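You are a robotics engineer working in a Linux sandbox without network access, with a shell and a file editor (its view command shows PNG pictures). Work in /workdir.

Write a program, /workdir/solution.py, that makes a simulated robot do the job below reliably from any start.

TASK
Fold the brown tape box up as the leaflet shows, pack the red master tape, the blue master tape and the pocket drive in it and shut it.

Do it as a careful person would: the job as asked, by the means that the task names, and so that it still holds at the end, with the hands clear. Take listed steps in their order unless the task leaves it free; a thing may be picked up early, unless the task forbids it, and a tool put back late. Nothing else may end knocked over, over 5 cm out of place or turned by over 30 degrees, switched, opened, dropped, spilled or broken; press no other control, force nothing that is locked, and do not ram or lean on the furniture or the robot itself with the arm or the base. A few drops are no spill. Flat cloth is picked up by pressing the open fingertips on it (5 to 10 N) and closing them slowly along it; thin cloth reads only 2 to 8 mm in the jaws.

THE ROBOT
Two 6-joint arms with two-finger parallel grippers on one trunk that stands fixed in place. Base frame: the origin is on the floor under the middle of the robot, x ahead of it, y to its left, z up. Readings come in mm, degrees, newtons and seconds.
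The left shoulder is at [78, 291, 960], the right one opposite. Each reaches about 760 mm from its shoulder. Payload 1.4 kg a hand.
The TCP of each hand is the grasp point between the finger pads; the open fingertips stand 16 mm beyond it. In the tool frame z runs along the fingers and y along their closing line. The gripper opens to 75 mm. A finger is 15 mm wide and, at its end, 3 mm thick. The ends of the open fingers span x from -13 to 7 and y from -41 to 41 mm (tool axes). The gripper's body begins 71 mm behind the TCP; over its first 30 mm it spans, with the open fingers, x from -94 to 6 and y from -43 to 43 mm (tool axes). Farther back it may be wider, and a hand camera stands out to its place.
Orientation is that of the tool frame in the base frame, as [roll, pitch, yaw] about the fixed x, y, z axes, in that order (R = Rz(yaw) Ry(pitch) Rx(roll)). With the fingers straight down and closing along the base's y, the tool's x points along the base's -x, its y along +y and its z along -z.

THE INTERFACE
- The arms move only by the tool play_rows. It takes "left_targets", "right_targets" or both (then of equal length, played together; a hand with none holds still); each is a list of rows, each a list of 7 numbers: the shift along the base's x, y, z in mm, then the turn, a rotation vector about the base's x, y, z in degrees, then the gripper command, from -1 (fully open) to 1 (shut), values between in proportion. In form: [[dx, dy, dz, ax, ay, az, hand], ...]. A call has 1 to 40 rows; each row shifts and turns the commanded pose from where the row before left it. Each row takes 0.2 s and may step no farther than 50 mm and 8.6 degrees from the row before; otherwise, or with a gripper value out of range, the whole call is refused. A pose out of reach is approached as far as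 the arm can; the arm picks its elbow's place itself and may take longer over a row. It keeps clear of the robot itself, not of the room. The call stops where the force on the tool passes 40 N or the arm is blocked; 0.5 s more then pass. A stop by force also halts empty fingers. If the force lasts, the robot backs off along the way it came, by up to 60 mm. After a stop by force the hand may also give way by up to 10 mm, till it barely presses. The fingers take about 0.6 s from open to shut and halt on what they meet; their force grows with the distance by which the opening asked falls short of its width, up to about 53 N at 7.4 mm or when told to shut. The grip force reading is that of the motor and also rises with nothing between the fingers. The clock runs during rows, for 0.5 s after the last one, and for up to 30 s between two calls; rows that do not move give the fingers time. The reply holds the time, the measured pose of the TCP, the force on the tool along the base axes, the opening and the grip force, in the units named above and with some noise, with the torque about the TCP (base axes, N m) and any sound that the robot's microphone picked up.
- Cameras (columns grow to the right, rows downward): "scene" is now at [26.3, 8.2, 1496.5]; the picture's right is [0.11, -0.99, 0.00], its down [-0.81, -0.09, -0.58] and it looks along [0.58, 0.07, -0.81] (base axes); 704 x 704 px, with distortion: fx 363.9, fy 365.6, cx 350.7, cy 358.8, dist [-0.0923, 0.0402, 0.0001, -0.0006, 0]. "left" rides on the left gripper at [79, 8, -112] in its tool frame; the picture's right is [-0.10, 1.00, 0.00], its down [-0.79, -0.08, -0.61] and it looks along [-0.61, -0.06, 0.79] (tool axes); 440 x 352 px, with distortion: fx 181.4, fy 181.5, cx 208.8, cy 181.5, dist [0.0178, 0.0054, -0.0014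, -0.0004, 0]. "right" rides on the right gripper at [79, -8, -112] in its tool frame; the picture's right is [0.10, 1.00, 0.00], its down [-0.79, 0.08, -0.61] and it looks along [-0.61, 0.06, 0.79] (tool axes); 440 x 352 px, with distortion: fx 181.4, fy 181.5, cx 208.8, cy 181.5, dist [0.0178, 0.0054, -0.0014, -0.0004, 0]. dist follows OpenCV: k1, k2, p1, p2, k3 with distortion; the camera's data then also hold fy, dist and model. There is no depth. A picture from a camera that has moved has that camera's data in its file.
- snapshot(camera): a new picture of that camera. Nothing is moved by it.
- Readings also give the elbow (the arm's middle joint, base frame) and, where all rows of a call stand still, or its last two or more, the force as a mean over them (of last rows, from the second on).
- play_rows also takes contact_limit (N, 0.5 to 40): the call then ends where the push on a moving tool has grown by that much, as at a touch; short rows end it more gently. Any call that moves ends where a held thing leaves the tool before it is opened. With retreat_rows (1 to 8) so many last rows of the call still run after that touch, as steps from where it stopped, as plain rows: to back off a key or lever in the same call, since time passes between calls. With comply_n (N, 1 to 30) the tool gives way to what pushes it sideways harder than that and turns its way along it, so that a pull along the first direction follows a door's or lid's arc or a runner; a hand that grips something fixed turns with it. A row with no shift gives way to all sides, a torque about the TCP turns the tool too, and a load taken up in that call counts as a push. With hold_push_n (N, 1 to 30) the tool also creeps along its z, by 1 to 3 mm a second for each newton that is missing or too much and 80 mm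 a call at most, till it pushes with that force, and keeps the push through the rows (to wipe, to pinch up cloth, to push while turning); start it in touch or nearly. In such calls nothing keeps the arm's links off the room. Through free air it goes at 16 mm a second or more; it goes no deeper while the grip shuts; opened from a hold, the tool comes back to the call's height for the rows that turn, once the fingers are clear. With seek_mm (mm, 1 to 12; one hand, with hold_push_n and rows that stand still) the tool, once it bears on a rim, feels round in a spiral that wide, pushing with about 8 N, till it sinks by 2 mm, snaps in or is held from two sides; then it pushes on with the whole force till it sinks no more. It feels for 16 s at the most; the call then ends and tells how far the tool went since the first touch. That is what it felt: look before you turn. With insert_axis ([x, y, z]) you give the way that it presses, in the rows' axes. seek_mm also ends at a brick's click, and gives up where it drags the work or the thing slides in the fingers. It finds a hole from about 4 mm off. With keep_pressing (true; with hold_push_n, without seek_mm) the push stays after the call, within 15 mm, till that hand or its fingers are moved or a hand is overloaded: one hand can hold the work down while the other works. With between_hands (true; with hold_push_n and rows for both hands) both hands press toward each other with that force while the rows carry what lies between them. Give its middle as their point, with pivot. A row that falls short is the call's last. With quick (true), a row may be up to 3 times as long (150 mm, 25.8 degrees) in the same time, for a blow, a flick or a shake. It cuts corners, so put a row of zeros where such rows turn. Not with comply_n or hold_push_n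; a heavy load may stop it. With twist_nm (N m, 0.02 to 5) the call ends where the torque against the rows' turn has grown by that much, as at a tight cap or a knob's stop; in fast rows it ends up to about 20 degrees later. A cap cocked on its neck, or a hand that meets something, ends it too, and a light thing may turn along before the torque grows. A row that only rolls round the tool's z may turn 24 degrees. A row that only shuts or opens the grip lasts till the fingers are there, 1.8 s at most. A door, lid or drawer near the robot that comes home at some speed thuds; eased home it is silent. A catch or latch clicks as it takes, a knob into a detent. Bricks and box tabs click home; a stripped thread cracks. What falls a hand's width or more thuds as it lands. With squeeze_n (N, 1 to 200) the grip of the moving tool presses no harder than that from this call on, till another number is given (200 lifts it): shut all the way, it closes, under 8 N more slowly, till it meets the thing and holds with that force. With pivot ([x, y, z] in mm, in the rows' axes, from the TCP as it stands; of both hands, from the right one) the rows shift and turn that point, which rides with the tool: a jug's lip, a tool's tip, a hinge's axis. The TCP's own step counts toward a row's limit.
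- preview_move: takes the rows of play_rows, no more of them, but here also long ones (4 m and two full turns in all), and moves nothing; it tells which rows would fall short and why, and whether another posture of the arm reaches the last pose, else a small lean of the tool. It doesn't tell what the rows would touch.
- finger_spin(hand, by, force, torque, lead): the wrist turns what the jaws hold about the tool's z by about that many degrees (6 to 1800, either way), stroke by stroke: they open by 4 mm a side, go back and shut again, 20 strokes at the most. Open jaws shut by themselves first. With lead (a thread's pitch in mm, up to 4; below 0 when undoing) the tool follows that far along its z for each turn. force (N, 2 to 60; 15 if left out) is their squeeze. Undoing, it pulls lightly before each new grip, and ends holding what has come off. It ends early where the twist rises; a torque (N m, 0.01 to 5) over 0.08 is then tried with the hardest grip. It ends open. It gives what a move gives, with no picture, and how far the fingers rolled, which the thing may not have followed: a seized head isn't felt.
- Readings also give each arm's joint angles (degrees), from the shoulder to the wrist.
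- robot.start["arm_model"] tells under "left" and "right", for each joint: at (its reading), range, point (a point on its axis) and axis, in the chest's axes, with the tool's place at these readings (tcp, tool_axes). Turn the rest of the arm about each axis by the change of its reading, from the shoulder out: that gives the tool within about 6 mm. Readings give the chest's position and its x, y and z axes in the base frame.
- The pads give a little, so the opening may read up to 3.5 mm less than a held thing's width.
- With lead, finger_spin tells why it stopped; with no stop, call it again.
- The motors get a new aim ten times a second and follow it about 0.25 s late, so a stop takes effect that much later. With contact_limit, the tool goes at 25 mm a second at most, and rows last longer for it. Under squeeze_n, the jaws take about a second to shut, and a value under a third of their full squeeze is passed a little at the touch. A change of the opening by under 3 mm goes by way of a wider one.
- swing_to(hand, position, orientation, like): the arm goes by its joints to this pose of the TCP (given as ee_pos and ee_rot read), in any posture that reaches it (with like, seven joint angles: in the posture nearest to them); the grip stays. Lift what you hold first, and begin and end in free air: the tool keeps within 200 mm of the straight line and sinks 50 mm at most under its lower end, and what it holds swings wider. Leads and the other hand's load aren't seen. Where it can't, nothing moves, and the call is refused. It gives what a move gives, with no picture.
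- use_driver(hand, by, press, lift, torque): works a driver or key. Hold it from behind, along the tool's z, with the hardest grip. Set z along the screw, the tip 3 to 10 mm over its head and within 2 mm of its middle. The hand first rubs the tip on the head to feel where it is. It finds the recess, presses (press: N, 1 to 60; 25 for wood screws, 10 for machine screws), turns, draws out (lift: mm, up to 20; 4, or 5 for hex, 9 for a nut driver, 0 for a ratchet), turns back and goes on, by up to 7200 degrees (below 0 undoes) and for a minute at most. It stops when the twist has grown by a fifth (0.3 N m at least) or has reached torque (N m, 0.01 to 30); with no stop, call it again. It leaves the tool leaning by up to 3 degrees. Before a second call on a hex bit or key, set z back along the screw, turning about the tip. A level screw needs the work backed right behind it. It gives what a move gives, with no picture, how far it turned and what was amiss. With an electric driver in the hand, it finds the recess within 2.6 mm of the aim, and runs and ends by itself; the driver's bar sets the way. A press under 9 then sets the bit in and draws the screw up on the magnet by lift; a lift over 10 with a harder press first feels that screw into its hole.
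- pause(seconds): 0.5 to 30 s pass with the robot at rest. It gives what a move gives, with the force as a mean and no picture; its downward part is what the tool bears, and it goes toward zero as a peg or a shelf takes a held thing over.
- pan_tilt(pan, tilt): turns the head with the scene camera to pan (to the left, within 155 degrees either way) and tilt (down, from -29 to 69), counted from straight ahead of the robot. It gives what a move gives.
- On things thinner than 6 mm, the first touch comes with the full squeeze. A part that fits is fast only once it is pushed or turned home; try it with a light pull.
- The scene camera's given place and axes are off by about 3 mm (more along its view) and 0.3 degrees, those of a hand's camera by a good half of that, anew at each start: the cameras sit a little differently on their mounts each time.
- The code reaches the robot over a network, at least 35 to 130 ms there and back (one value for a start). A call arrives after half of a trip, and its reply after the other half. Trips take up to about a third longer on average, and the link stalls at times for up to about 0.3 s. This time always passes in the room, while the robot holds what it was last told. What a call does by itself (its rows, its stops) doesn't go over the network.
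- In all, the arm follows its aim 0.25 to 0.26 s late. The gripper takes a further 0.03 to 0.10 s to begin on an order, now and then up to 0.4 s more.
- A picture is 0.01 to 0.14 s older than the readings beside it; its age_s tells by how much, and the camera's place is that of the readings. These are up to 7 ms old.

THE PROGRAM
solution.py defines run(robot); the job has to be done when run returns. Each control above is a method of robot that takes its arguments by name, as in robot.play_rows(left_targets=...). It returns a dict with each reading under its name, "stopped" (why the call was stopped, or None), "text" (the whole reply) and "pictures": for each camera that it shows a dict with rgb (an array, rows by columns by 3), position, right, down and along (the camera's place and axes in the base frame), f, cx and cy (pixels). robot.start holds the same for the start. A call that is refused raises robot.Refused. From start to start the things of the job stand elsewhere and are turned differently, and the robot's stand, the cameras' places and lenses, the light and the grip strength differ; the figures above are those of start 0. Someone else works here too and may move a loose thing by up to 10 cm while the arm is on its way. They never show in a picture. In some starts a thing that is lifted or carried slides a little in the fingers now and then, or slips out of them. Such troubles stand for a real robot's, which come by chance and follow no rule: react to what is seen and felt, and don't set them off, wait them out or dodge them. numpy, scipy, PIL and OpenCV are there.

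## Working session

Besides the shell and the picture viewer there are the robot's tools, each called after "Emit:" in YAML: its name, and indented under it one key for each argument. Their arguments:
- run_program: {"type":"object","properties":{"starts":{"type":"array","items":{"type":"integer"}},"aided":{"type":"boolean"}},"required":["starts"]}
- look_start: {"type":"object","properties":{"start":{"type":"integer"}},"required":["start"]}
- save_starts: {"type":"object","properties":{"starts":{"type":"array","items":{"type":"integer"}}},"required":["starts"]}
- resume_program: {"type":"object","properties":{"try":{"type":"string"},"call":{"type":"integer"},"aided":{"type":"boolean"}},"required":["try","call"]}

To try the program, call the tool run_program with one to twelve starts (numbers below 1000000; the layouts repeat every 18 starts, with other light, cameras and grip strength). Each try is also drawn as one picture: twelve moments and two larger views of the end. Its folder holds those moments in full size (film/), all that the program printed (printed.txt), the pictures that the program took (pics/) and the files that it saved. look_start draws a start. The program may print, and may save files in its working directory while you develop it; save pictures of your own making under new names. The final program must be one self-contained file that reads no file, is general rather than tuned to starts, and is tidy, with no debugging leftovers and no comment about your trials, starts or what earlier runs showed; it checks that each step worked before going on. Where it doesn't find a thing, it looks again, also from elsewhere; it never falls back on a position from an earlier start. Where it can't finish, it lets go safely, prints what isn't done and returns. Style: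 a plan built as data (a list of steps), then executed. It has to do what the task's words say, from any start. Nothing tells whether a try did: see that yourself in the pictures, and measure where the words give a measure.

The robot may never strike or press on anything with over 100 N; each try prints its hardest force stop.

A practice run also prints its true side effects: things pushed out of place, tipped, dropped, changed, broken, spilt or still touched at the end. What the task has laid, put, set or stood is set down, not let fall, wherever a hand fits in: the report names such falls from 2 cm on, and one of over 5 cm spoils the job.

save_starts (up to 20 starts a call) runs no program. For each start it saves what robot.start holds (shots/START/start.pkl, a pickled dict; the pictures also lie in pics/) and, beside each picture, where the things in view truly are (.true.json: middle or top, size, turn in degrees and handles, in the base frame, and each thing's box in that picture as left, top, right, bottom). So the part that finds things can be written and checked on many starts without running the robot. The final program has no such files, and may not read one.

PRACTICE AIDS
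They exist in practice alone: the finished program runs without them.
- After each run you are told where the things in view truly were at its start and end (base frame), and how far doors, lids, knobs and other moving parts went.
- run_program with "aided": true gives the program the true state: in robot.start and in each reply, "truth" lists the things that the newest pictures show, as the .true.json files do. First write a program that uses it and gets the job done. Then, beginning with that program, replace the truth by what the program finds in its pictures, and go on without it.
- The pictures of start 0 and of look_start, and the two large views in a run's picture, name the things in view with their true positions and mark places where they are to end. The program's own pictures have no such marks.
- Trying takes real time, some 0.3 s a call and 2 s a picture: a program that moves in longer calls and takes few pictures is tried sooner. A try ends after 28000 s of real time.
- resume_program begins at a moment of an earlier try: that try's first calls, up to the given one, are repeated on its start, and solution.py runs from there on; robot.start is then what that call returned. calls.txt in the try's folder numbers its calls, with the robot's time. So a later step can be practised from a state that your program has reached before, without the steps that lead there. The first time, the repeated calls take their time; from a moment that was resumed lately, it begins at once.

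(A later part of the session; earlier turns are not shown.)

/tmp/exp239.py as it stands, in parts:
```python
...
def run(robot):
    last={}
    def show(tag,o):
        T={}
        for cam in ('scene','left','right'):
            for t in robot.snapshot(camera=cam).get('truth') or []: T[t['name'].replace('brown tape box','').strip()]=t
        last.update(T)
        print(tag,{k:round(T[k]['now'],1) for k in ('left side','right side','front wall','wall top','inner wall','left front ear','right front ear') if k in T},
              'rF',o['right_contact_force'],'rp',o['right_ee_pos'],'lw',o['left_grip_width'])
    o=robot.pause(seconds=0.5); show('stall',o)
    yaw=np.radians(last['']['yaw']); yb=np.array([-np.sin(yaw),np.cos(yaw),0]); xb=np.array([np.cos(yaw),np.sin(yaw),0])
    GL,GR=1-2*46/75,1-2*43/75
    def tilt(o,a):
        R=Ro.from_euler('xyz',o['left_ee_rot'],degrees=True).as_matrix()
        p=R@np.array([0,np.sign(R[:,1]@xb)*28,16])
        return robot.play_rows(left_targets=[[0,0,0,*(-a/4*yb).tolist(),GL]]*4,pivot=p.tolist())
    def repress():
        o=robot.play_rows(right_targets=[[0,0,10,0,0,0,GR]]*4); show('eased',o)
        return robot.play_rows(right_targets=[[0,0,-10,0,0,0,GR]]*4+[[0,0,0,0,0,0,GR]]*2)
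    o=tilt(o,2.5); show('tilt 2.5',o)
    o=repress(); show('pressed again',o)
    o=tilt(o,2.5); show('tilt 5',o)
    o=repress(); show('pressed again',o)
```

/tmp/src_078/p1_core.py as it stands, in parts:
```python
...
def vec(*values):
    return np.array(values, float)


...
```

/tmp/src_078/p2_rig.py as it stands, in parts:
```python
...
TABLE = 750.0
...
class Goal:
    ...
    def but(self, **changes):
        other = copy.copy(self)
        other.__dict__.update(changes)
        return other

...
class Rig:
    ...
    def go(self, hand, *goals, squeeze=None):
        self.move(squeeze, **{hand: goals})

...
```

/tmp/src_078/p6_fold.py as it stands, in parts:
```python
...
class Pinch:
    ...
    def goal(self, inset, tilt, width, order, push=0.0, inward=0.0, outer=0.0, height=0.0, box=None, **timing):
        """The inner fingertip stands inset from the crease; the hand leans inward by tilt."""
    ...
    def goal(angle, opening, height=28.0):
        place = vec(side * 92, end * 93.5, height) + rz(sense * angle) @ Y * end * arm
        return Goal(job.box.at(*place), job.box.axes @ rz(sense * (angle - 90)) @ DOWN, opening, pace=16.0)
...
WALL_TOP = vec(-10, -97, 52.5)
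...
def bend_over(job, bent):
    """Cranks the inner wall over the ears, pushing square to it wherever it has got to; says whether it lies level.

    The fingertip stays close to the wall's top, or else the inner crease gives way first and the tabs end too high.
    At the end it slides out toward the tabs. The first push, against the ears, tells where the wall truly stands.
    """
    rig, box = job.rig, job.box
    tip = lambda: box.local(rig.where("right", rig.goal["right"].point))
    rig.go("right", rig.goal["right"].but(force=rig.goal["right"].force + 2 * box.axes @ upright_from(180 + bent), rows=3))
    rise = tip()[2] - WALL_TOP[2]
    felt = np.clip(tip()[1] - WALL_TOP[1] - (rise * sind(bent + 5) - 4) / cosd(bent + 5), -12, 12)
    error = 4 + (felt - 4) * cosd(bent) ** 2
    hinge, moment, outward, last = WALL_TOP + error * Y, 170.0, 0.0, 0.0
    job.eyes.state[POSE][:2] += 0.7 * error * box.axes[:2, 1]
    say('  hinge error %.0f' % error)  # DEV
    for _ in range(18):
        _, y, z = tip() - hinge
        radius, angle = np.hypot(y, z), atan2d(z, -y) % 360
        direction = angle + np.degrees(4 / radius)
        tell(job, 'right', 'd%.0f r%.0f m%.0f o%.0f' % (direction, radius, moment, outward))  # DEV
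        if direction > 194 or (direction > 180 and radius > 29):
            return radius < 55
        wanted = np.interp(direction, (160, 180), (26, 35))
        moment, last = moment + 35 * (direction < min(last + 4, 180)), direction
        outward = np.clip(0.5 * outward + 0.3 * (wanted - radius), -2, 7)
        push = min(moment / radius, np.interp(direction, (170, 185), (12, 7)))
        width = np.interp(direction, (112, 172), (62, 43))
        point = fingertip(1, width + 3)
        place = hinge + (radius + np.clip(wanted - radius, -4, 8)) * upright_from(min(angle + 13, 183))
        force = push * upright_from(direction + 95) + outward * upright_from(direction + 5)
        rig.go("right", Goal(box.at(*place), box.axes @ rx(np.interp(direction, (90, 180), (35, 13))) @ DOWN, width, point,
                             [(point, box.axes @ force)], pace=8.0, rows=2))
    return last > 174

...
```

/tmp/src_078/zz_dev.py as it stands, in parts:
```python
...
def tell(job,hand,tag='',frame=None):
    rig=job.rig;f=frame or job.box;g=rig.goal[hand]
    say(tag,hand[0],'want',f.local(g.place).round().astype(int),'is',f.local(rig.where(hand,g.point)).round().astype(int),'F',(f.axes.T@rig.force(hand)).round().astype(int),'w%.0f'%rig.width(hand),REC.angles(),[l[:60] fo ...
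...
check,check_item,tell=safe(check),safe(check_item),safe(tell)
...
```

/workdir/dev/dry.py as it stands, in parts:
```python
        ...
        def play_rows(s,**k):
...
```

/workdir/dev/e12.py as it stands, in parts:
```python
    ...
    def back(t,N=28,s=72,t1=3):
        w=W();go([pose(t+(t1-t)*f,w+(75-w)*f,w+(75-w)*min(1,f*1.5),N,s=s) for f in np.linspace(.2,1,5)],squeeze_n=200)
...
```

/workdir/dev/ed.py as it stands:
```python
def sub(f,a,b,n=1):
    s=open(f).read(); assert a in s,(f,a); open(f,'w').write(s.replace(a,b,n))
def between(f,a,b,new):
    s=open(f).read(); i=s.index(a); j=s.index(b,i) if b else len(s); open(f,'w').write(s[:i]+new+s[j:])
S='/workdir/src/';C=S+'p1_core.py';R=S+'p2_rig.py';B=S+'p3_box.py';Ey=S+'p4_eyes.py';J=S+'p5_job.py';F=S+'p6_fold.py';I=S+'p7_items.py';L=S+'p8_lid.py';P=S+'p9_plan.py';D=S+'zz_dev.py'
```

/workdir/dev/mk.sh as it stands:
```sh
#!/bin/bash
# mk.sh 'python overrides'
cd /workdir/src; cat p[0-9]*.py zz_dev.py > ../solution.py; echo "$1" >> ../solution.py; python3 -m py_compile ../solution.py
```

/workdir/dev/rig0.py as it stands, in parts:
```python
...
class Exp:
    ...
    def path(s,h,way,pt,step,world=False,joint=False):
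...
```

Emit:
resume_program:
  try: "079_start239"
  call: 289
  aided: true

```text
start 239: the program ran to its end; ended at 601 s after 28 calls; force stops 0; side effects: tape box is still touched; tape box inner is still touched; tape box left side is still touched; picture: runs/080_start239/film.png
truly, at the start (base frame, mm): brown tape box middle [461.0, 178.0, 751.0], turned -19.0 degrees; master tape middle [380.0, -98.0, 758.0], turned 16.0 degrees; brown tape box inside top [461.0, 180.0, 753.0], turned -19.0 degrees; master tape middle [622.0, -43.0, 758.0], turned -172.0 degrees; pocket drive middle [559.0, -135.0, 758.0], turned -16.0 degrees; brown tape box left front ear middle [310.0, 101.0, 751.0], turned to -0.0 degrees (shut 90.0, open 0.0); brown tape box inner wall middle [402.0, 9.0, 751.0], turned to 0.0 degrees (shut 90.0, open 0.0); brown tape box left side middle [350.0, 217.0, 751.0], turned to 0.0 degrees (shut 90.0, open 0.0); brown tape box wall top middle [411.0, 36.0, 751.0], turned to 0.0 degrees (shut 90.0, open 0.0); brown tape box front wall middle [420.0, 63.0, 751.0], turned to -0.0 degrees (shut 90.0, open 0.0); brown tape box left back ear middle [390.0, 332.0, 751.0], turned to 0.0 degrees (shut 90.0, open 0.0); brown tape box right front ear middle [531.0, 24.0, 751.0], turned to -0.0 degrees (shut 90.0, open 0.0); brown tape box back wall middle [501.0, 294.0, 751.0], turned to -0.0 degrees (shut 90.0, open 0.0); brown tape box right side middle [571.0, 140.0, 751.0], turned to 0.0 degrees (shut 90.0, open 0.0); brown tape box right back ear middle [611.0, 255.0, 751.0], turned to 0.0 degrees (shut 90.0, open 0.0); brown tape box left lid wing middle [439.0, 443.0, 751.0], turned to 0.0 degrees (shut 90.0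, open 0.0)
truly, at the end (base frame, mm): brown tape box middle [395.0, 139.0, 751.0], turned 5.0 degrees; master tape middle [380.0, -228.0, 758.0], turned 1.0 degrees; master tape middle [380.0, -405.0, 758.0], turned -179.0 degrees; brown tape box wall top middle [403.0, 47.0, 803.0], turned to 76.2 degrees (shut 90.0, open 0.0); brown tape box inner wall middle [401.0, 75.0, 806.0], turned to 9.1 degrees (shut 90.0, open 0.0); brown tape box front wall middle [404.0, 43.0, 777.0], turned to 90.7 degrees (shut 90.0, open 0.0); brown tape box left back ear middle [324.0, 225.0, 777.0], turned to 93.5 degrees (shut 90.0, open 0.0); brown tape box left side middle [304.0, 131.0, 777.0], turned to 89.8 degrees (shut 90.0, open 0.0); brown tape box left front ear middle [341.0, 43.0, 777.0], turned to 95.2 degrees (shut 90.0, open 0.0); brown tape box right front ear middle [468.0, 61.0, 779.0], turned to 107.9 degrees (shut 90.0, open 0.0); brown tape box back wall middle [384.0, 261.0, 751.0], turned to 0.1 degrees (shut 90.0, open 0.0); brown tape box right back ear middle [452.0, 236.0, 779.0], turned to 93.1 degrees (shut 90.0, open 0.0); brown tape box right side middle [488.0, 147.0, 777.0], turned to 86.0 degrees (shut 90.0, open 0.0); brown tape box left lid wing middle [267.0, 371.0, 752.0], turned to 0.1 degrees (shut 90.0, open 0.0); brown tape box lid middle [374.0, 377.0, 752.0], turned to -0.1 degrees (shut 90.0, open 0.0); brown tape box right lid wing middle [480.0, 390.0, 752.0], turned to 0.2 degrees (shut 90.0, open 0.0)
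truly, parts that move: brown tape box left front ear turns from 90 (shut) to 0 (open) degrees: -0 at the start, -22.9 to 152 on the way, 95.2 at the end; brown tape box inner wall turns from 90 (shut) to 0 (open) degrees: 0 at the start, 0 to 11.4 on the way, 9.1 at the end; brown tape box left side turns from 90 (shut) to 0 (open) degrees: 0 at the start, 0 to 144.6 on the way, 89.8 at the end; brown tape box wall top turns from 90 (shut) to 0 (open) degrees: 0 at the start, -0.2 to 76.2 on the way, 76.2 at the end; brown tape box front wall turns from 90 (shut) to 0 (open) degrees: -0 at the start, -5.8 to 91.3 on the way, 90.7 at the end; brown tape box left back ear turns from 90 (shut) to 0 (open) degrees: 0 at the start, -22.9 to 164.3 on the way, 93.5 at the end; brown tape box right front ear turns from 90 (shut) to 0 (open) degrees: -0 at the start, -0 to 150.9 on the way, 107.9 at the end; brown tape box back wall turns from 90 (shut) to 0 (open) degrees: -0 at the start, -2.1 to 1.5 on the way, 0.1 at the end
stall {'left side': 90.7, 'right side': 82.1, 'front wall': 91.2, 'wall top': 68.7, 'inner wall': 10.1, 'left front ear': 108.9, 'right front ear': 113.2} rF [-0.4, -3.0, 7.9] rp [397.5, 45.8, 818.0] lw 56.6
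tilt 2.5 {'left side': 90.7, 'right side': 82.3, 'front wall': 91.2, 'wall top': 69.1, 'inner wall': 10.1, 'left front ear': 108.9, 'right front ear': 113.3} rF [-0.6, -3.6, 6.9] rp [397.5, 45.9, 817.9] lw 56.5
eased {'left side': 90.7, 'right side': 78.5, 'front wall': 90.5, 'wall top': 56.2, 'inner wall': 5.3, 'left front ear': 90.0, 'right front ear': 103.5} rF [0.9, -0.6, 1.1] rp [395.4, 45.3, 829.5] lw 56.7
pressed again {'left side': 90.4, 'right side': 85.1, 'front wall': 91.0, 'wall top': 74.7, 'inner wall': 9.0, 'left front ear': 102.3, 'right front ear': 111.1} rF [1.5, -3.5, 7.4] rp [394.9, 50.2, 817.3] lw 56.7
tilt 5 {'left side': 90.4, 'right side': 85.3, 'front wall': 91.0, 'wall top': 75.2, 'inner wall': 9.0, 'left front ear': 102.3, 'right front ear': 111.2} rF [1.0, -3.1, 7.1] rp [394.9, 50.2, 817.2] lw 56.6
eased {'left side': 90.0, 'right side': 79.8, 'front wall': 90.0, 'wall top': 57.5, 'inner wall': 4.6, 'left front ear': 89.6, 'right front ear': 101.5} rF [0.2, -1.5, 1.3] rp [393.3, 46.4, 830.2] lw 56.6
pressed again {'left side': 89.8, 'right side': 86.0, 'front wall': 90.7, 'wall top': 76.1, 'inner wall': 9.1, 'left front ear': 95.2, 'right front ear': 107.9} rF [0.4, -2.2, 7.3] rp [392.9, 51.2, 816.7] lw 56.6
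```

```bash
cd /workdir; cp solution.py /tmp/exp239.py; cp /tmp/solution_078.py solution.py
```

```text
(no output)
```

```bash
cd /workdir; python3 - <<'E'
s=open('/tmp/exp239.py').read()
s=s[:s.index("    o=tilt(o,2.5); show('tilt 2.5',o)")]
open('/tmp/exp_head.py','w').write(s)
open('solution.py','w').write(s+'''    for i in range(4):
        o=robot.play_rows(right_targets=[[0,0,-8,0,0,0,GR]]*1+[[0,0,0,0,0,0,GR]]*2); show('deeper %d'%i,o)
''')
E
```

```text
(no output)
```

Emit:
resume_program:
  try: "079_start239"
  call: 289
  aided: true

```text
start 239: the program ran to its end; ended at 596 s after 20 calls; force stops 0; side effects: tape box is still touched; tape box inner is still touched; tape box left side is still touched; picture: runs/081_start239/film.png
truly, at the start (base frame, mm): brown tape box middle [461.0, 178.0, 751.0], turned -19.0 degrees; master tape middle [380.0, -98.0, 758.0], turned 16.0 degrees; brown tape box inside top [461.0, 180.0, 753.0], turned -19.0 degrees; master tape middle [622.0, -43.0, 758.0], turned -172.0 degrees; pocket drive middle [559.0, -135.0, 758.0], turned -16.0 degrees; brown tape box left front ear middle [310.0, 101.0, 751.0], turned to -0.0 degrees (shut 90.0, open 0.0); brown tape box inner wall middle [402.0, 9.0, 751.0], turned to 0.0 degrees (shut 90.0, open 0.0); brown tape box left side middle [350.0, 217.0, 751.0], turned to 0.0 degrees (shut 90.0, open 0.0); brown tape box wall top middle [411.0, 36.0, 751.0], turned to 0.0 degrees (shut 90.0, open 0.0); brown tape box front wall middle [420.0, 63.0, 751.0], turned to -0.0 degrees (shut 90.0, open 0.0); brown tape box left back ear middle [390.0, 332.0, 751.0], turned to 0.0 degrees (shut 90.0, open 0.0); brown tape box right front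 ear middle [531.0, 24.0, 751.0], turned to -0.0 degrees (shut 90.0, open 0.0); brown tape box back wall middle [501.0, 294.0, 751.0], turned to -0.0 degrees (shut 90.0, open 0.0); brown tape box right side middle [571.0, 140.0, 751.0], turned to 0.0 degrees (shut 90.0, open 0.0); brown tape box right back ear middle [611.0, 255.0, 751.0], turned to 0.0 degrees (shut 90.0, open 0.0); brown tape box left lid wing middle [439.0, 443.0, 751.0], turned to 0.0 degrees (shut 90.0, open 0.0)
truly, at the end (base frame, mm): brown tape box middle [395.0, 139.0, 751.0], turned 5.0 degrees; master tape middle [380.0, -228.0, 758.0], turned 1.0 degrees; brown tape box inside top [395.0, 141.0, 753.0], turned 5.0 degrees; master tape middle [380.0, -405.0, 758.0], turned -179.0 degrees; brown tape box wall top middle [403.0, 48.0, 803.0], turned to 86.2 degrees (shut 90.0, open 0.0); brown tape box inner wall middle [401.0, 76.0, 800.0], turned to 9.7 degrees (shut 90.0, open 0.0); brown tape box front wall middle [404.0, 43.0, 777.0], turned to 91.3 degrees (shut 90.0, open 0.0); brown tape box left back ear middle [325.0, 225.0, 776.0], turned to 93.5 degrees (shut 90.0, open 0.0); brown tape box left side middle [304.0, 131.0, 777.0], turned to 90.9 degrees (shut 90.0, open 0.0); brown tape box left front ear middle [339.0, 51.0, 777.0], turned to 110.9 degrees (shut 90.0, open 0.0); brown tape box right front ear middle [466.0, 65.0, 776.0], turned to 116.3 degrees (shut 90.0, open 0.0); brown tape box back wall middle [384.0, 261.0, 751.0], turned to 0.2 degrees (shut 90.0, open 0.0); brown tape box right back ear middle [449.0, 236.0, 776.0], turned to 93.1 degrees (shut 90.0, open 0.0); brown tape box right side middle [485.0, 147.0, 777.0], turned to 91.5 degrees (shut 90.0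, open 0.0); brown tape box left lid wing middle [267.0, 371.0, 752.0], turned to 0.1 degrees (shut 90.0, open 0.0); brown tape box lid middle [374.0, 377.0, 752.0], turned to -0.1 degrees (shut 90.0, open 0.0)
truly, parts that move: brown tape box left front ear turns from 90 (shut) to 0 (open) degrees: -0 at the start, -0 to 110.9 on the way, 110.9 at the end; brown tape box inner wall turns from 90 (shut) to 0 (open) degrees: 0 at the start, 0 to 10.1 on the way, 9.7 at the end; brown tape box left side turns from 90 (shut) to 0 (open) degrees: 0 at the start, 0 to 90.9 on the way, 90.9 at the end; brown tape box wall top turns from 90 (shut) to 0 (open) degrees: 0 at the start, 0 to 86.2 on the way, 86.2 at the end; brown tape box front wall turns from 90 (shut) to 0 (open) degrees: -0 at the start, -0 to 91.3 on the way, 91.3 at the end; brown tape box left back ear turns from 90 (shut) to 0 (open) degrees: 0 at the start, 0 to 93.5 on the way, 93.5 at the end; brown tape box right front ear turns from 90 (shut) to 0 (open) degrees: -0 at the start, -0 to 116.5 on the way, 116.3 at the end; brown tape box back wall turns from 90 (shut) to 0 (open) degrees: -0 at the start, -0 to 0.2 on the way, 0.2 at the end
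stall {'left side': 90.7, 'right side': 82.1, 'front wall': 91.2, 'wall top': 68.7, 'inner wall': 10.1, 'left front ear': 108.9, 'right front ear': 113.2} rF [-0.4, -3.0, 7.9] rp [397.5, 45.8, 818.0] lw 56.6
deeper 0 {'left side': 90.7, 'right side': 84.3, 'front wall': 91.2, 'wall top': 73.4, 'inner wall': 9.8, 'left front ear': 109.3, 'right front ear': 115.0} rF [1.7, -3.6, 8.2] rp [397.2, 48.5, 816.4] lw 56.6
deeper 1 {'left side': 90.7, 'right side': 91.4, 'front wall': 91.3, 'wall top': 85.8, 'inner wall': 9.7, 'left front ear': 110.9, 'right front ear': 116.5} rF [0.8, -3.2, 9.3] rp [397.5, 50.8, 810.3] lw 56.6
deeper 2 {'left side': 90.9, 'right side': 91.5, 'front wall': 91.3, 'wall top': 86.1, 'inner wall': 9.7, 'left front ear': 110.9, 'right front ear': 116.5} rF [1.3, -3.1, 11.0] rp [397.1, 53.1, 809.2] lw 56.6
deeper 3 {'left side': 90.9, 'right side': 91.5, 'front wall': 91.3, 'wall top': 86.2, 'inner wall': 9.7, 'left front ear': 110.9, 'right front ear': 116.3} rF [1.6, -5.0, 13.8] rp [397.3, 55.5, 807.9] lw 56.6
```

```bash
cd /workdir; cp /tmp/exp_head.py solution.py; cat >> solution.py <<'E'
    for i in range(5):
        robot.play_rows(right_targets=[[0,0,10,0,0,0,GR]]*3)
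        o=robot.play_rows(right_targets=[[0,0,-10-(3 if i<3 else 0),0,0,0,GR]]*3+[[0,0,0,0,0,0,GR]]*2); show('pump %d'%i,o)
E
```

```text
(no output)
```

Emit:
resume_program:
  try: "079_start239"
  call: 289
  aided: true

```text
start 239: the program ran to its end; ended at 605 s after 29 calls; force stops 0; side effects: tape box is still touched; tape box front is still touched; tape box inner is still touched; tape box left side is still touched; picture: runs/082_start239/film.png
truly, at the start (base frame, mm): brown tape box middle [461.0, 178.0, 751.0], turned -19.0 degrees; master tape middle [380.0, -98.0, 758.0], turned 16.0 degrees; brown tape box inside top [461.0, 180.0, 753.0], turned -19.0 degrees; master tape middle [622.0, -43.0, 758.0], turned -172.0 degrees; pocket drive middle [559.0, -135.0, 758.0], turned -16.0 degrees; brown tape box left front ear middle [310.0, 101.0, 751.0], turned to -0.0 degrees (shut 90.0, open 0.0); brown tape box inner wall middle [402.0, 9.0, 751.0], turned to 0.0 degrees (shut 90.0, open 0.0); brown tape box left side middle [350.0, 217.0, 751.0], turned to 0.0 degrees (shut 90.0, open 0.0); brown tape box wall top middle [411.0, 36.0, 751.0], turned to 0.0 degrees (shut 90.0, open 0.0); brown tape box front wall middle [420.0, 63.0, 751.0], turned to -0.0 degrees (shut 90.0, open 0.0); brown tape box left back ear middle [390.0, 332.0, 751.0], turned to 0.0 degrees (shut 90.0, open 0.0); brown tape box right front ear middle [531.0, 24.0, 751.0], turned to -0.0 degrees (shut 90.0, open 0.0); brown tape box back wall middle [501.0, 294.0, 751.0], turned to -0.0 degrees (shut 90.0, open 0.0); brown tape box right side middle [571.0, 140.0, 751.0], turned to 0.0 degrees (shut 90.0, open 0.0); brown tape box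 right back ear middle [611.0, 255.0, 751.0], turned to 0.0 degrees (shut 90.0, open 0.0); brown tape box left lid wing middle [439.0, 443.0, 751.0], turned to 0.0 degrees (shut 90.0, open 0.0)
truly, at the end (base frame, mm): brown tape box middle [395.0, 139.0, 751.0], turned 5.0 degrees; master tape middle [380.0, -228.0, 758.0], turned 1.0 degrees; brown tape box inside top [395.0, 141.0, 753.0], turned 5.0 degrees; master tape middle [380.0, -405.0, 758.0], turned -179.0 degrees; brown tape box wall top middle [403.0, 47.0, 802.0], turned to 89.9 degrees (shut 90.0, open 0.0); brown tape box inner wall middle [401.0, 74.0, 797.0], turned to 11.4 degrees (shut 90.0, open 0.0); brown tape box front wall middle [404.0, 43.0, 777.0], turned to 90.4 degrees (shut 90.0, open 0.0); brown tape box left back ear middle [325.0, 225.0, 776.0], turned to 93.5 degrees (shut 90.0, open 0.0); brown tape box left side middle [304.0, 131.0, 777.0], turned to 91.0 degrees (shut 90.0, open 0.0); brown tape box left front ear middle [342.0, 41.0, 777.0], turned to 89.9 degrees (shut 90.0, open 0.0); brown tape box right front ear middle [465.0, 59.0, 776.0], turned to 104.6 degrees (shut 90.0, open 0.0); brown tape box back wall middle [384.0, 261.0, 751.0], turned to 0.2 degrees (shut 90.0, open 0.0); brown tape box right side middle [485.0, 147.0, 777.0], turned to 91.6 degrees (shut 90.0, open 0.0); brown tape box right back ear middle [449.0, 236.0, 776.0], turned to 93.1 degrees (shut 90.0, open 0.0); brown tape box left lid wing middle [267.0, 371.0, 752.0], turned to 0.1 degrees (shut 90.0, open 0.0); brown tape box lid middle [374.0, 377.0, 752.0], turned to -0.1 degrees (shut 90.0, open 0.0)
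truly, parts that move: brown tape box left front ear turns from 90 (shut) to 0 (open) degrees: -0 at the start, -0 to 108.9 on the way, 89.9 at the end; brown tape box inner wall turns from 90 (shut) to 0 (open) degrees: 0 at the start, 0 to 11.5 on the way, 11.4 at the end; brown tape box left side turns from 90 (shut) to 0 (open) degrees: 0 at the start, 0 to 91 on the way, 91 at the end; brown tape box wall top turns from 90 (shut) to 0 (open) degrees: 0 at the start, 0 to 90.1 on the way, 89.9 at the end; brown tape box front wall turns from 90 (shut) to 0 (open) degrees: -0 at the start, -0 to 91.2 on the way, 90.4 at the end; brown tape box left back ear turns from 90 (shut) to 0 (open) degrees: 0 at the start, 0 to 93.5 on the way, 93.5 at the end; brown tape box right front ear turns from 90 (shut) to 0 (open) degrees: -0 at the start, -0 to 113.2 on the way, 104.6 at the end; brown tape box back wall turns from 90 (shut) to 0 (open) degrees: -0 at the start, -0 to 0.2 on the way, 0.2 at the end
stall {'left side': 90.7, 'right side': 82.1, 'front wall': 91.2, 'wall top': 68.7, 'inner wall': 10.1, 'left front ear': 108.9, 'right front ear': 113.2} rF [-0.4, -3.0, 7.9] rp [397.5, 45.8, 818.0] lw 56.6
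pump 0 {'left side': 90.7, 'right side': 86.1, 'front wall': 91.2, 'wall top': 77.1, 'inner wall': 8.7, 'left front ear': 108.5, 'right front ear': 112.6} rF [0.6, -3.2, 8.5] rp [397.4, 48.8, 815.3] lw 56.6
pump 1 {'left side': 90.9, 'right side': 91.4, 'front wall': 91.1, 'wall top': 88.2, 'inner wall': 9.8, 'left front ear': 104.8, 'right front ear': 108.0} rF [-0.2, -2.0, 8.5] rp [397.1, 54.8, 808.8] lw 56.6
pump 2 {'left side': 91.0, 'right side': 91.5, 'front wall': 90.6, 'wall top': 89.6, 'inner wall': 10.3, 'left front ear': 91.9, 'right front ear': 106.4} rF [-0.6, -3.2, 9.8] rp [396.9, 60.0, 805.7] lw 56.5
pump 3 {'left side': 91.0, 'right side': 91.6, 'front wall': 90.6, 'wall top': 89.3, 'inner wall': 11.5, 'left front ear': 92.5, 'right front ear': 105.6} rF [0.9, -2.1, 11.4] rp [396.5, 61.6, 805.1] lw 56.5
pump 4 {'left side': 91.0, 'right side': 91.6, 'front wall': 90.3, 'wall top': 89.9, 'inner wall': 11.4, 'left front ear': 89.9, 'right front ear': 104.6} rF [1.1, -2.4, 9.5] rp [396.8, 61.4, 804.6] lw 56.5
```

```bash
cd /workdir; cp /tmp/solution_078.py solution.py
```

```text
(no output)
```

```bash
cd /workdir; python3 - <<'E'
import sys; sys.path.insert(0,'dev')
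from ed import *
sub(F,'''    At the end it slides out toward the tabs. The first push, against the ears, tells where the wall truly stands.
''','''    At the end it slides out toward the tabs. The first push, against the ears, tells where the wall truly stands.
    Where the inner wall sticks on an ear, the push is eased for a moment, so that the ear can slip back.
''')
sub(F,'hinge, moment, outward, last = WALL_TOP + error * Y, 170.0, 0.0, 0.0','hinge, moment, outward, last, stuck = WALL_TOP + error * Y, 170.0, 0.0, 0.0, 0')
sub(F,'''    for _ in range(18):
        _, y, z = tip() - hinge''','''    for _ in range(20):
        _, y, z = tip() - hinge''')
sub(F,'''        wanted = np.interp(direction, (160, 180), (26, 35))
''','''        stuck = stuck + 1 if 160 < direction < last + 2 else 0
        if stuck == 2:
            pressing, stuck = rig.goal["right"], 0
            eased = pressing.but(place=vec(*pressing.place[:2], TABLE + tip()[2] + 8), force=pressing.force * vec(1, 1, 0), rows=3)
            rig.go("right", eased, eased.but(rows=1))
            tell(job, 'right', 'eased')  # DEV
        wanted = np.interp(direction, (160, 180), (26, 35))
''')
sub(F,'push = min(moment / radius, np.interp(direction, (170, 185), (12, 7)))','push = min(moment / radius, np.interp(direction, (170, 185), (12, 7)) + 0.005 * min(moment - 170, 400))')
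E
sed -n '/^def bend_over/,/^def astride/p' src/p6_fold.py; dev/mk.sh 'OVERRIDE=0;GO_ON=False;resume(5);STOP=2;ATTEMPTS=2'
```

```text
def bend_over(job, bent):
    """Cranks the inner wall over the ears, pushing square to it wherever it has got to; says whether it lies level.

    The fingertip stays close to the wall's top, or else the inner crease gives way first and the tabs end too high.
    At the end it slides out toward the tabs. The first push, against the ears, tells where the wall truly stands.
    Where the inner wall sticks on an ear, the push is eased for a moment, so that the ear can slip back.
    """
    rig, box = job.rig, job.box
    tip = lambda: box.local(rig.where("right", rig.goal["right"].point))
    rig.go("right", rig.goal["right"].but(force=rig.goal["right"].force + 2 * box.axes @ upright_from(180 + bent), rows=3))
    rise = tip()[2] - WALL_TOP[2]
    felt = np.clip(tip()[1] - WALL_TOP[1] - (rise * sind(bent + 5) - 4) / cosd(bent + 5), -12, 12)
    error = 4 + (felt - 4) * cosd(bent) ** 2
    hinge, moment, outward, last, stuck = WALL_TOP + error * Y, 170.0, 0.0, 0.0, 0
    job.eyes.state[POSE][:2] += 0.7 * error * box.axes[:2, 1]
    say('  hinge error %.0f' % error)  # DEV
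    for _ in range(20):
        _, y, z = tip() - hinge
        radius, angle = np.hypot(y, z), atan2d(z, -y) % 360
        direction = angle + np.degrees(4 / radius)
        tell(job, 'right', 'd%.0f r%.0f m%.0f o%.0f' % (direction, radius, moment, outward))  # DEV
        if direction > 194 or (direction > 180 and radius > 29):
            return radius < 55
        stuck = stuck + 1 if 160 < direction < last + 2 else 0
        if stuck == 2:
            pressing, stuck = rig.goal["right"], 0
            eased = pressing.but(place=vec(*pressing.place[:2], TABLE + tip()[2] + 8), force=pressing.force * vec(1, 1, 0), rows=3)
            rig.go("right", eased, eased.but(rows=1))
            tell(job, 'right', 'eased')  # DEV
        wanted = np.interp(direction, (160, 180), (26, 35))
        moment, last = moment + 35 * (direction < min(last + 4, 180)), direction
        outward = np.clip(0.5 * outward + 0.3 * (wanted - radius), -2, 7)
        push = min(moment / radius, np.interp(direction, (170, 185), (12, 7)) + 0.005 * min(moment - 170, 400))
        width = np.interp(direction, (112, 172), (62, 43))
        point = fingertip(1, width + 3)
        place = hinge + (radius + np.clip(wanted - radius, -4, 8)) * upright_from(min(angle + 13, 183))
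        force = push * upright_from(direction + 95) + outward * upright_from(direction + 5)
        rig.go("right", Goal(box.at(*place), box.axes @ rx(np.interp(direction, (90, 180), (35, 13))) @ DOWN, width, point,
                             [(point, box.axes @ force)], pace=8.0, rows=2))
    return last > 174


def astride_front(job, width, height, push, lean, hold=2.0):
```

```bash
cd /workdir; python3 - <<'E'
import sys; sys.path.insert(0,'dev')
from ed import *
sub(F,'hinge, moment, outward, last, stuck = WALL_TOP + error * Y, 170.0, 0.0, 0.0, 0','hinge, moment, outward, last, stuck, firmer = WALL_TOP + error * Y, 170.0, 0.0, 0.0, 0, 0.0')
sub(F,'''            pressing, stuck = rig.goal["right"], 0
''','''            pressing, stuck, firmer = rig.goal["right"], 0, min(3.0, firmer + 1)
''')
sub(F,'(12, 7)) + 0.005 * min(moment - 170, 400))','(12, 7))) + firmer')
E
dev/mk.sh 'OVERRIDE=0;GO_ON=False;resume(5);STOP=2;ATTEMPTS=2'; grep -n "push = min(moment" solution.py
```

```text
1654:        push = min(moment / radius, np.interp(direction, (170, 185), (12, 7))) + firmer
```

Emit:
resume_program:
  try: "079_start239"
  call: 258
  aided: true

```text
start 239: the program ran to its end; ended at 747 s after 127 calls; force stops 1, the hardest at 40 N; side effects: none; picture: runs/083_start239/film.png
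truly, at the start (base frame, mm): brown tape box middle [461.0, 178.0, 751.0], turned -19.0 degrees; master tape middle [380.0, -98.0, 758.0], turned 16.0 degrees; brown tape box inside top [461.0, 180.0, 753.0], turned -19.0 degrees; master tape middle [622.0, -43.0, 758.0], turned -172.0 degrees; pocket drive middle [559.0, -135.0, 758.0], turned -16.0 degrees; brown tape box left front ear middle [310.0, 101.0, 751.0], turned to -0.0 degrees (shut 90.0, open 0.0); brown tape box inner wall middle [402.0, 9.0, 751.0], turned to 0.0 degrees (shut 90.0, open 0.0); brown tape box left side middle [350.0, 217.0, 751.0], turned to 0.0 degrees (shut 90.0, open 0.0); brown tape box wall top middle [411.0, 36.0, 751.0], turned to 0.0 degrees (shut 90.0, open 0.0); brown tape box front wall middle [420.0, 63.0, 751.0], turned to -0.0 degrees (shut 90.0, open 0.0); brown tape box left back ear middle [390.0, 332.0, 751.0], turned to 0.0 degrees (shut 90.0, open 0.0); brown tape box right front ear middle [531.0, 24.0, 751.0], turned to -0.0 degrees (shut 90.0, open 0.0); brown tape box back wall middle [501.0, 294.0, 751.0], turned to -0.0 degrees (shut 90.0, open 0.0); brown tape box right side middle [571.0, 140.0, 751.0], turned to 0.0 degrees (shut 90.0, open 0.0); brown tape box right back ear middle [611.0, 255.0, 751.0], turned to 0.0 degrees (shut 90.0, open 0.0); brown tape box left lid wing middle [439.0, 443.0, 751.0], turned to 0.0 degrees (shut 90.0, open 0.0)
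truly, at the end (base frame, mm): brown tape box middle [407.0, 133.0, 751.0], turned 1.0 degrees; master tape middle [380.0, -228.0, 758.0], turned 1.0 degrees; brown tape box inside top [407.0, 135.0, 753.0], turned 1.0 degrees; master tape middle [380.0, -405.0, 758.0], turned -179.0 degrees; pocket drive middle [462.0, -326.0, 758.0], turned -1.0 degrees; brown tape box left lid wing middle [296.0, 374.0, 752.0], turned to 0.1 degrees (shut 90.0, open 0.0); brown tape box lid flap middle [401.0, 485.0, 752.0], turned to 0.1 degrees (shut 90.0, open 0.0); brown tape box lid middle [403.0, 373.0, 752.0], turned to -0.1 degrees (shut 90.0, open 0.0); brown tape box left back ear middle [339.0, 224.0, 780.0], turned to 93.2 degrees (shut 90.0, open 0.0); brown tape box back wall middle [405.0, 256.0, 752.0], turned to 0.0 degrees (shut 90.0, open 0.0); brown tape box left side middle [312.0, 132.0, 777.0], turned to 84.0 degrees (shut 90.0, open 0.0); brown tape box right lid wing middle [510.0, 378.0, 752.0], turned to 0.2 degrees (shut 90.0, open 0.0); brown tape box right back ear middle [476.0, 226.0, 783.0], turned to 92.7 degrees (shut 90.0, open 0.0)
truly, parts that move: brown tape box left front ear turns from 90 (shut) to 0 (open) degrees: -0 at the start, -22.9 to 152 on the way, 86.4 at the end; brown tape box inner wall turns from 90 (shut) to 0 (open) degrees: 0 at the start, 0 to 138.5 on the way, 70.8 at the end; brown tape box left side turns from 90 (shut) to 0 (open) degrees: 0 at the start, 0 to 144.6 on the way, 84 at the end; brown tape box wall top turns from 90 (shut) to 0 (open) degrees: 0 at the start, -0.2 to 96.5 on the way, 35.3 at the end; brown tape box front wall turns from 90 (shut) to 0 (open) degrees: -0 at the start, -5.8 to 91.4 on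 the way, 51.7 at the end; brown tape box left back ear turns from 90 (shut) to 0 (open) degrees: 0 at the start, -22.9 to 164.3 on the way, 93.2 at the end; brown tape box right front ear turns from 90 (shut) to 0 (open) degrees: -0 at the start, -0 to 150.9 on the way, 84.7 at the end; brown tape box back wall turns from 90 (shut) to 0 (open) degrees: -0 at the start, -2.1 to 1.7 on the way, 0 at the end
trouble: a move was stopped: stopped in row 1 (right hand): the force on the tool passed its limit at 40 N (the readings are from after the stop); the commanded pose is now the measured one
trouble: the inner wall did not lock
Not done: roll and lock the front wall (the inner wall did not lock).
```

```bash
cd /workdir; cp /tmp/solution_078.py solution.py; cut -c1-170 $(ls -d runs/08*_start239 | tail -1)/log.txt
```

```text
#0 ===== resume t=542 box(402,131,1)1/0 nBE=94 nS=84 fBE=93
#1 resumed 
#4 desk 305.0
#17 ===== roll and lock the front wall t=565 
#24 lifted l want [-64 -95  58] is [-64 -93  60] F [-3  3 -1] w2 box(400,129,22)0/9 nFE=90 fFE=86 fS=75 
#25 under r want [ -10 -188   12] is [ -11 -191   11] F [ 0 -1  0] w0 box(394,135,22)3/10 nS=82 nFE=88 
#31 square l want [-35  45   1] is [-44  48   3] F [ 0  1 25] w55 box(394,139,0)3/0 nS=92 IW=2 WT=3 FW=6 
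#33 s0.0 r want [ -10 -100   79] is [-11 -92  88] F [-1 -2  0] w62 box(394,140,0)4/0 nS=90 nFE=90 IW=6 WT=6 FW=90 fFE=90 
#34 s-2.5 r want [ -10 -100   79] is [-12 -93  83] F [ 1 -1  3] w62  
#36   hinge error 6
#36 d95 r32 m170 o0 r want [ -10 -105   79] is [-11 -96  84] F [-1 -4 -1] w62 box(395,140,0)4/0  
#37 d110 r30 m170 o-2 r want [-10 -90  80] is [-12 -89  82] F [-1 -5  1] w62 nFE=98 IW=11 WT=14 fFE=93 
#38 d123 r28 m170 o-2 r want [-10 -84  76] is [-12 -83  78] F [-2 -5  4] w62 nFE=107 WT=25 fFE=97 
#39 d135 r27 m170 o-2 r want [-10 -79  73] is [-12 -79  74] F [-1 -5  5] w59 WT=36 fFE=100 
#40 d146 r25 m170 o-1 r want [-10 -75  70] is [-11 -77  70] F [-1 -5  4] w54 WT=46 fFE=104 
#41 d156 r24 m170 o-0 r want [-10 -73  66] is [-11 -75  66] F [-1 -5  5] w51 WT=55 fFE=107 fS=78 
#42 d161 r24 m170 o0 r want [-10 -71  62] is [-10 -74  64] F [-1 -3  6] w48 nFE=103 WT=60 fFE=109 
#43 d166 r24 m170 o1 r want [-10 -70  60] is [-10 -73  62] F [-1 -3  6] w46 WT=65 fFE=111 fS=81 
#44 d171 r25 m170 o2 r want [-10 -67  58] is [-11 -71  60] F [-1 -5  7] w44 nFE=108 WT=69 fFE=113 fS=82 
#45 d174 r26 m170 o3 r want [-10 -64  55] is [-10 -70  59] F [-2 -5  6] w43 nFE=109 WT=72 
#46 d178 r26 m205 o3 r want [-10 -63  54] is [-11 -70  57] F [-1 -6  8] w43 WT=74 fFE=115 fS=85 
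#47 d186 r30 m205 o4 r want [-10 -62  51] is [-11 -65  53] F [ 0 -4  6] w43 WT=84 fS=90 
#48 f0 r want [-10 -99  38] is [-11 -99  43] F [-1 -3  9] w40 nFE=104 IW=13 WT=86 fFE=112 
#49 f-1 r want [-10 -99  38] is [-11 -99  43] F [ 3 -1 11] w40  
#50 f-2 r want [-10 -99  38] is [ -11 -100   43] F [-3 -5 11] w40  
#51 f-3 r want [-10 -99  24] is [-11 -97  42] F [-2 -5 15] w37 IW=21 WT=81 
#52 f-7 r want [-10 -99  24] is [-11 -97  42] F [-1 -4 19] w37 IW=23 fFE=110 
#53 f-8 r want [-10 -99  24] is [-12 -98  41] F [ 0 -4 22] w36 IW=24 WT=80 
#54 f-8 r want [-10 -99  14] is [-11 -98  40] F [-1 -4 20] w29 nFE=101 IW=57 WT=63 fFE=104 
#55   (the force on the tool passed)
#57   anchor refused left
#57   anchor refused right
#57 TROUBLE a move was stopped: stopped in row 1 (right hand): the force on the tool passed its limit at 40 N (the readings are from after the stop); the commande box(393
#57   anchor refused left
#57   anchor refused right
#65 look l    0.68 0.76 s1 n211 d[ 2.8 -2.8 -0.4] IW:72/33 WT:35/54
#70   moved box(398,132,1)0/0 
#73 look l    0.57 0.73 s2 n209 d[ 2.7 -3.2 -0.2] IW:72/33 WT:34/54
#75 square l want [-35  45   1] is [-43  46   3] F [ 0  0 26] w53 box(398,132,0)0/0 nS=91 nFE=88 
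#78 look r    0.80 0.71 s1 n287 d[ 4.5 -3.3  0.1] IW:72/33 WT:35/54
#79 caught r want [-10 -99  40] is [ -8 -93  46] F [-2 -6 -1] w58 nFE=107 WT=46 FW=91 fFE=112 fS=77 
#80 f0 r want [-10 -99  46] is [ -7 -93  49] F [-3 -9  2] w46 nFE=112 IW=38 fFE=113 fS=79 
#81 f-1 r want [-10 -99  40] is [ -7 -92  50] F [-2 -7  8] w42 box(398,133,0)1/0 IW=42 fS=81 
#82 f-3 r want [-10 -99  40] is [ -7 -92  49] F [ 0 -4 11] w42 WT=48 fFE=115 
#83 f-4 r want [-10 -99  40] is [ -7 -92  47] F [-2 -7 13] w42 WT=51 fS=83 
#84 f0 r want [-10 -99  38] is [ -6 -94  47] F [-1 -3 11] w41 IW=44 
#85 f-2 r want [-10 -99  38] is [ -6 -93  47] F [ 1 -1 12] w40  
#86 f-4 r want [-10 -99  38] is [ -7 -93  46] F [ 2  0 12] w40 nFE=111 fFE=117 fS=85 
#87 f-5 r want [-10 -99  24] is [ -7 -92  46] F [ 0 -4 19] w34 nFE=116 WT=54 fS=86 
#88 f-8 r want [-10 -99  24] is [ -6 -93  46] F [ 0 -3 22] w34  
#89 f-8 r want [-10 -99  24] is [ -7 -93  45] F [ 0 -4 20] w34 WT=56 fFE=118 
#90 f-8 r want [-10 -99  14] is [ -6 -91  45] F [ 0 -4 22] w30 nFE=114 IW=53 WT=54 fS=92 
#91 f-8 r want [-10 -99  14] is [ -6 -91  45] F [ 1 -4 22] w29  
#92 f-8 r want [-10 -99  14] is [ -6 -91  45] F [ 1 -2 22] w29 fFE=117 
#93 f-8 r want [-10 -99  10] is [ -6 -90  46] F [ 0 -4 22] w24 nFE=104 IW=90 WT=28 fFE=109 
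#94 f-8 r want [-10 -99  10] is [ -6 -90  45] F [-2 -5 22] w24 nFE=98 
#95 f-8 r want [-10 -99  10] is [ -6 -91  45] F [-2 -5 22] w24 fFE=107 
#96 shut r want [-10 -99  10] is [ -5 -91  47] F [ 1 -2 13] w11 nFE=92 IW=138 WT=7 fFE=93 
#100 shut r want [-10 -99  10] is [ -5 -93  42] F [-1 -3 10] w8 nFE=90 IW=120 WT=58 fFE=90 
#104 shut r want [-10 -99  10] is [ -5 -92  41] F [-1 -3  9] w8 WT=61 
#108 shut r want [-10 -99  10] is [ -5 -92  40] F [ 0 -2 10] w8 IW=117 WT=63 
#113 off r want [-10 -95 118] is [-12 -95 115] F [-1  0  0] w25 box(399,133,0)1/0 nFE=88 IW=71 WT=35 FW=53 fFE=85 fS=76 
#120 TROUBLE the inner wall did not lock box(407,133,0)1/0 nS=84 
#123 END 
#123 wall 215 sim 746.8
```

```bash
cd /workdir; md5sum solution.py /tmp/solution_078.py; wc -l solution.py; ls
```

```text
9ac3fce740d8b5da0e9f69511fd84511  solution.py
9ac3fce740d8b5da0e9f69511fd84511  /tmp/solution_078.py
2094 solution.py
__pycache__
dev
pics
runs
shots
solution.py
src
start0
tab.py
```

```bash
cd /workdir; python3 -c "import ast,sys; ast.parse(open('solution.py').read()); print('parses')"; grep -nE "open\(|truth|pickle|imwrite|\.save\(|DEV|debug|TODO|start [0-9]|run [0-9]|trial" solution.py | head; grep -nE "^(import|from) " solution.py; sed -n 1,30p solution.py; tail -70 solution.py; ls runs | tail -20
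```

```text
parses
832:        hidden, trials, before = self.hidden(view), [], (self.state.copy(), self.covariance.copy())
839:                trials.append(self.trial(view, hidden, least))
841:        _, state, covariance = max(trials, key=lambda trial: trial[0])
847:    def trial(self, view, hidden, least):
894:            trials = middle + self.random.normal(size=(1200, UNKNOWNS)) @ spread.T
895:            index = np.clip(np.round((trials @ (slopes @ root).T - offsets[0]) * 2), 0, len(offsets) - 1).astype(int)
896:            scores = soft[np.arange(len(soft)), index].sum(1) - 0.3 * (trials ** 2).sum(1)
897:            best = trials[np.argsort(-scores)[:60]]
6:import contextlib
7:import copy
8:import itertools
9:import re
11:import numpy as np
12:import cv2
13:from scipy.ndimage import map_coordinates
14:from scipy.spatial import ConvexHull
15:from scipy.spatial.transform import Rotation
"""Folds a roll-end card box from its flat blank, packs two tapes and a drive in it and shuts it.

The box, its creases and the errors of the soft arms are tracked by fitting a model of the blank to the pictures.
PLAN, at the end, lists the steps; each one looks whether it has worked and is tried again if not.
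"""
import contextlib
import copy
import itertools
import re

import numpy as np
import cv2
from scipy.ndimage import map_coordinates
from scipy.spatial import ConvexHull
from scipy.spatial.transform import Rotation

X, Y, Z = np.eye(3)
HANDS = ("left", "right")


def vec(*values):
    return np.array(values, float)


def unit(v):
    v = np.asarray(v, float)
    return v / (np.linalg.norm(v) + 1e-12)


def turn(rotvec):
    """Lowers the flap on the right hand's finger, which then steepens and lets it slide in."""
    rig, box = job.rig, job.box
    lid = lambda angle, force, **timing: on_lid(box, TOP_HINGE, 152, angle, 25, force, **timing)
    rig.go("right", shoehorn(box, 55, pace=14.0), shoehorn(box, 55, rows=2))
    slope = atan2d(*(box.local(rig.where("left")) - (0, *TOP_HINGE))[:0:-1])
    rig.go("left", *[lid(angle, 2.0, pace=14.0) for angle in np.linspace(min(slope, 150), 160, 5)[1:]], lid(160, 2.0, rows=2))
    if rig.where("left")[2] > rig.goal["left"].place[2] + 30:
        raise Trouble("the lid is caught on a wall")
    rig.move(right=[shoehorn(box, 40, 5, pace=10.0), shoehorn(box, 24, 5, pace=10.0), shoehorn(box, 24, 5, rows=2)], left=[lid(160, 4.0, rows=2)])
    follow(job, "left", [lid(angle, force, pace=6.0) for angle, force in ((165, 5), (170, 7), (174, 9))], 0.3, near=6.0)
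    rig.go("right", shoehorn(box, 34, 2, pace=8.0), shoehorn(box, 40, 0, 14, pace=6.0), shoehorn(box, 45, 0, 60))


def press_lid(job):
    lid = lambda angle, force, rows: on_lid(job.box, TOP_HINGE, 152, angle, 25, force, pace=6.0, rows=rows)
    job.rig.go("left", lid(178, 8, 6), lid(180, 14, 5), lid(180, 14, 10))
    gap = job.box.local(job.rig.where("left"))[2] - TOP_HINGE[1]
    lift_off(job.rig, "left", 60)
    if gap > 12:
        raise Trouble("the lid does not go home")


# ---------------------------------------------------------------- the plan

PLAN = [
    ("find the box", survey),
    ("put the things aside", clear_desk),
    ("fold up the far side", fold_panel, "far side", 82, 153),
    ("fold up the near side", fold_panel, "near side", 78, 153),
    ("fold in the ears", fold_ears),
    ("roll and lock the front wall", fold_front),
    ("fold up the far wing", fold_panel, "far wing", 87, 164),
    ("fold up the near wing", fold_panel, "near wing", 88, 165),
    ("fold up the flap", fold_panel, "flap", 60, 126),
    ("pack the red tape", pack, "red tape"),
    ("pack the blue tape", pack, "blue tape"),
    ("pack the pocket drive", pack, "pocket drive"),
    ("press the front wall home", press_front),
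    ("shut the lid", shut_lid),
]
ATTEMPTS = 6


def attempt(job, action, arguments):
    """Does one step; after a trouble it clears the hands, looks anew and tries again. Gives the last trouble, if any."""
    trouble = None
    for _ in range(ATTEMPTS):
        try:
            if trouble:
                job.rig.back_off()
                job.overview()
            action(job, *arguments)
            return None
        except Exception as error:
            trouble = error
            print("trouble:", error)
    return trouble


def run(robot):
    job = Job(robot)
    for index, (_, action, *arguments) in enumerate(PLAN):
        trouble = attempt(job, action, arguments)
        if trouble:
            with contextlib.suppress(Trouble, robot.Refused):
                job.rig.back_off()
                job.rig.park(*HANDS)
            print("Not done: %s (%s)." % ("; ".join(step[0] for step in PLAN[index:]), trouble))
            return
    print("The box is folded, packed and shut.")
078_start224
078_start225
078_start226
078_start227
079_start228
079_start229
079_start230
079_start231
079_start232
079_start233
079_start234
079_start235
079_start236
079_start237
079_start238
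079_start239
080_start239
081_start239
082_start239
083_start239
```

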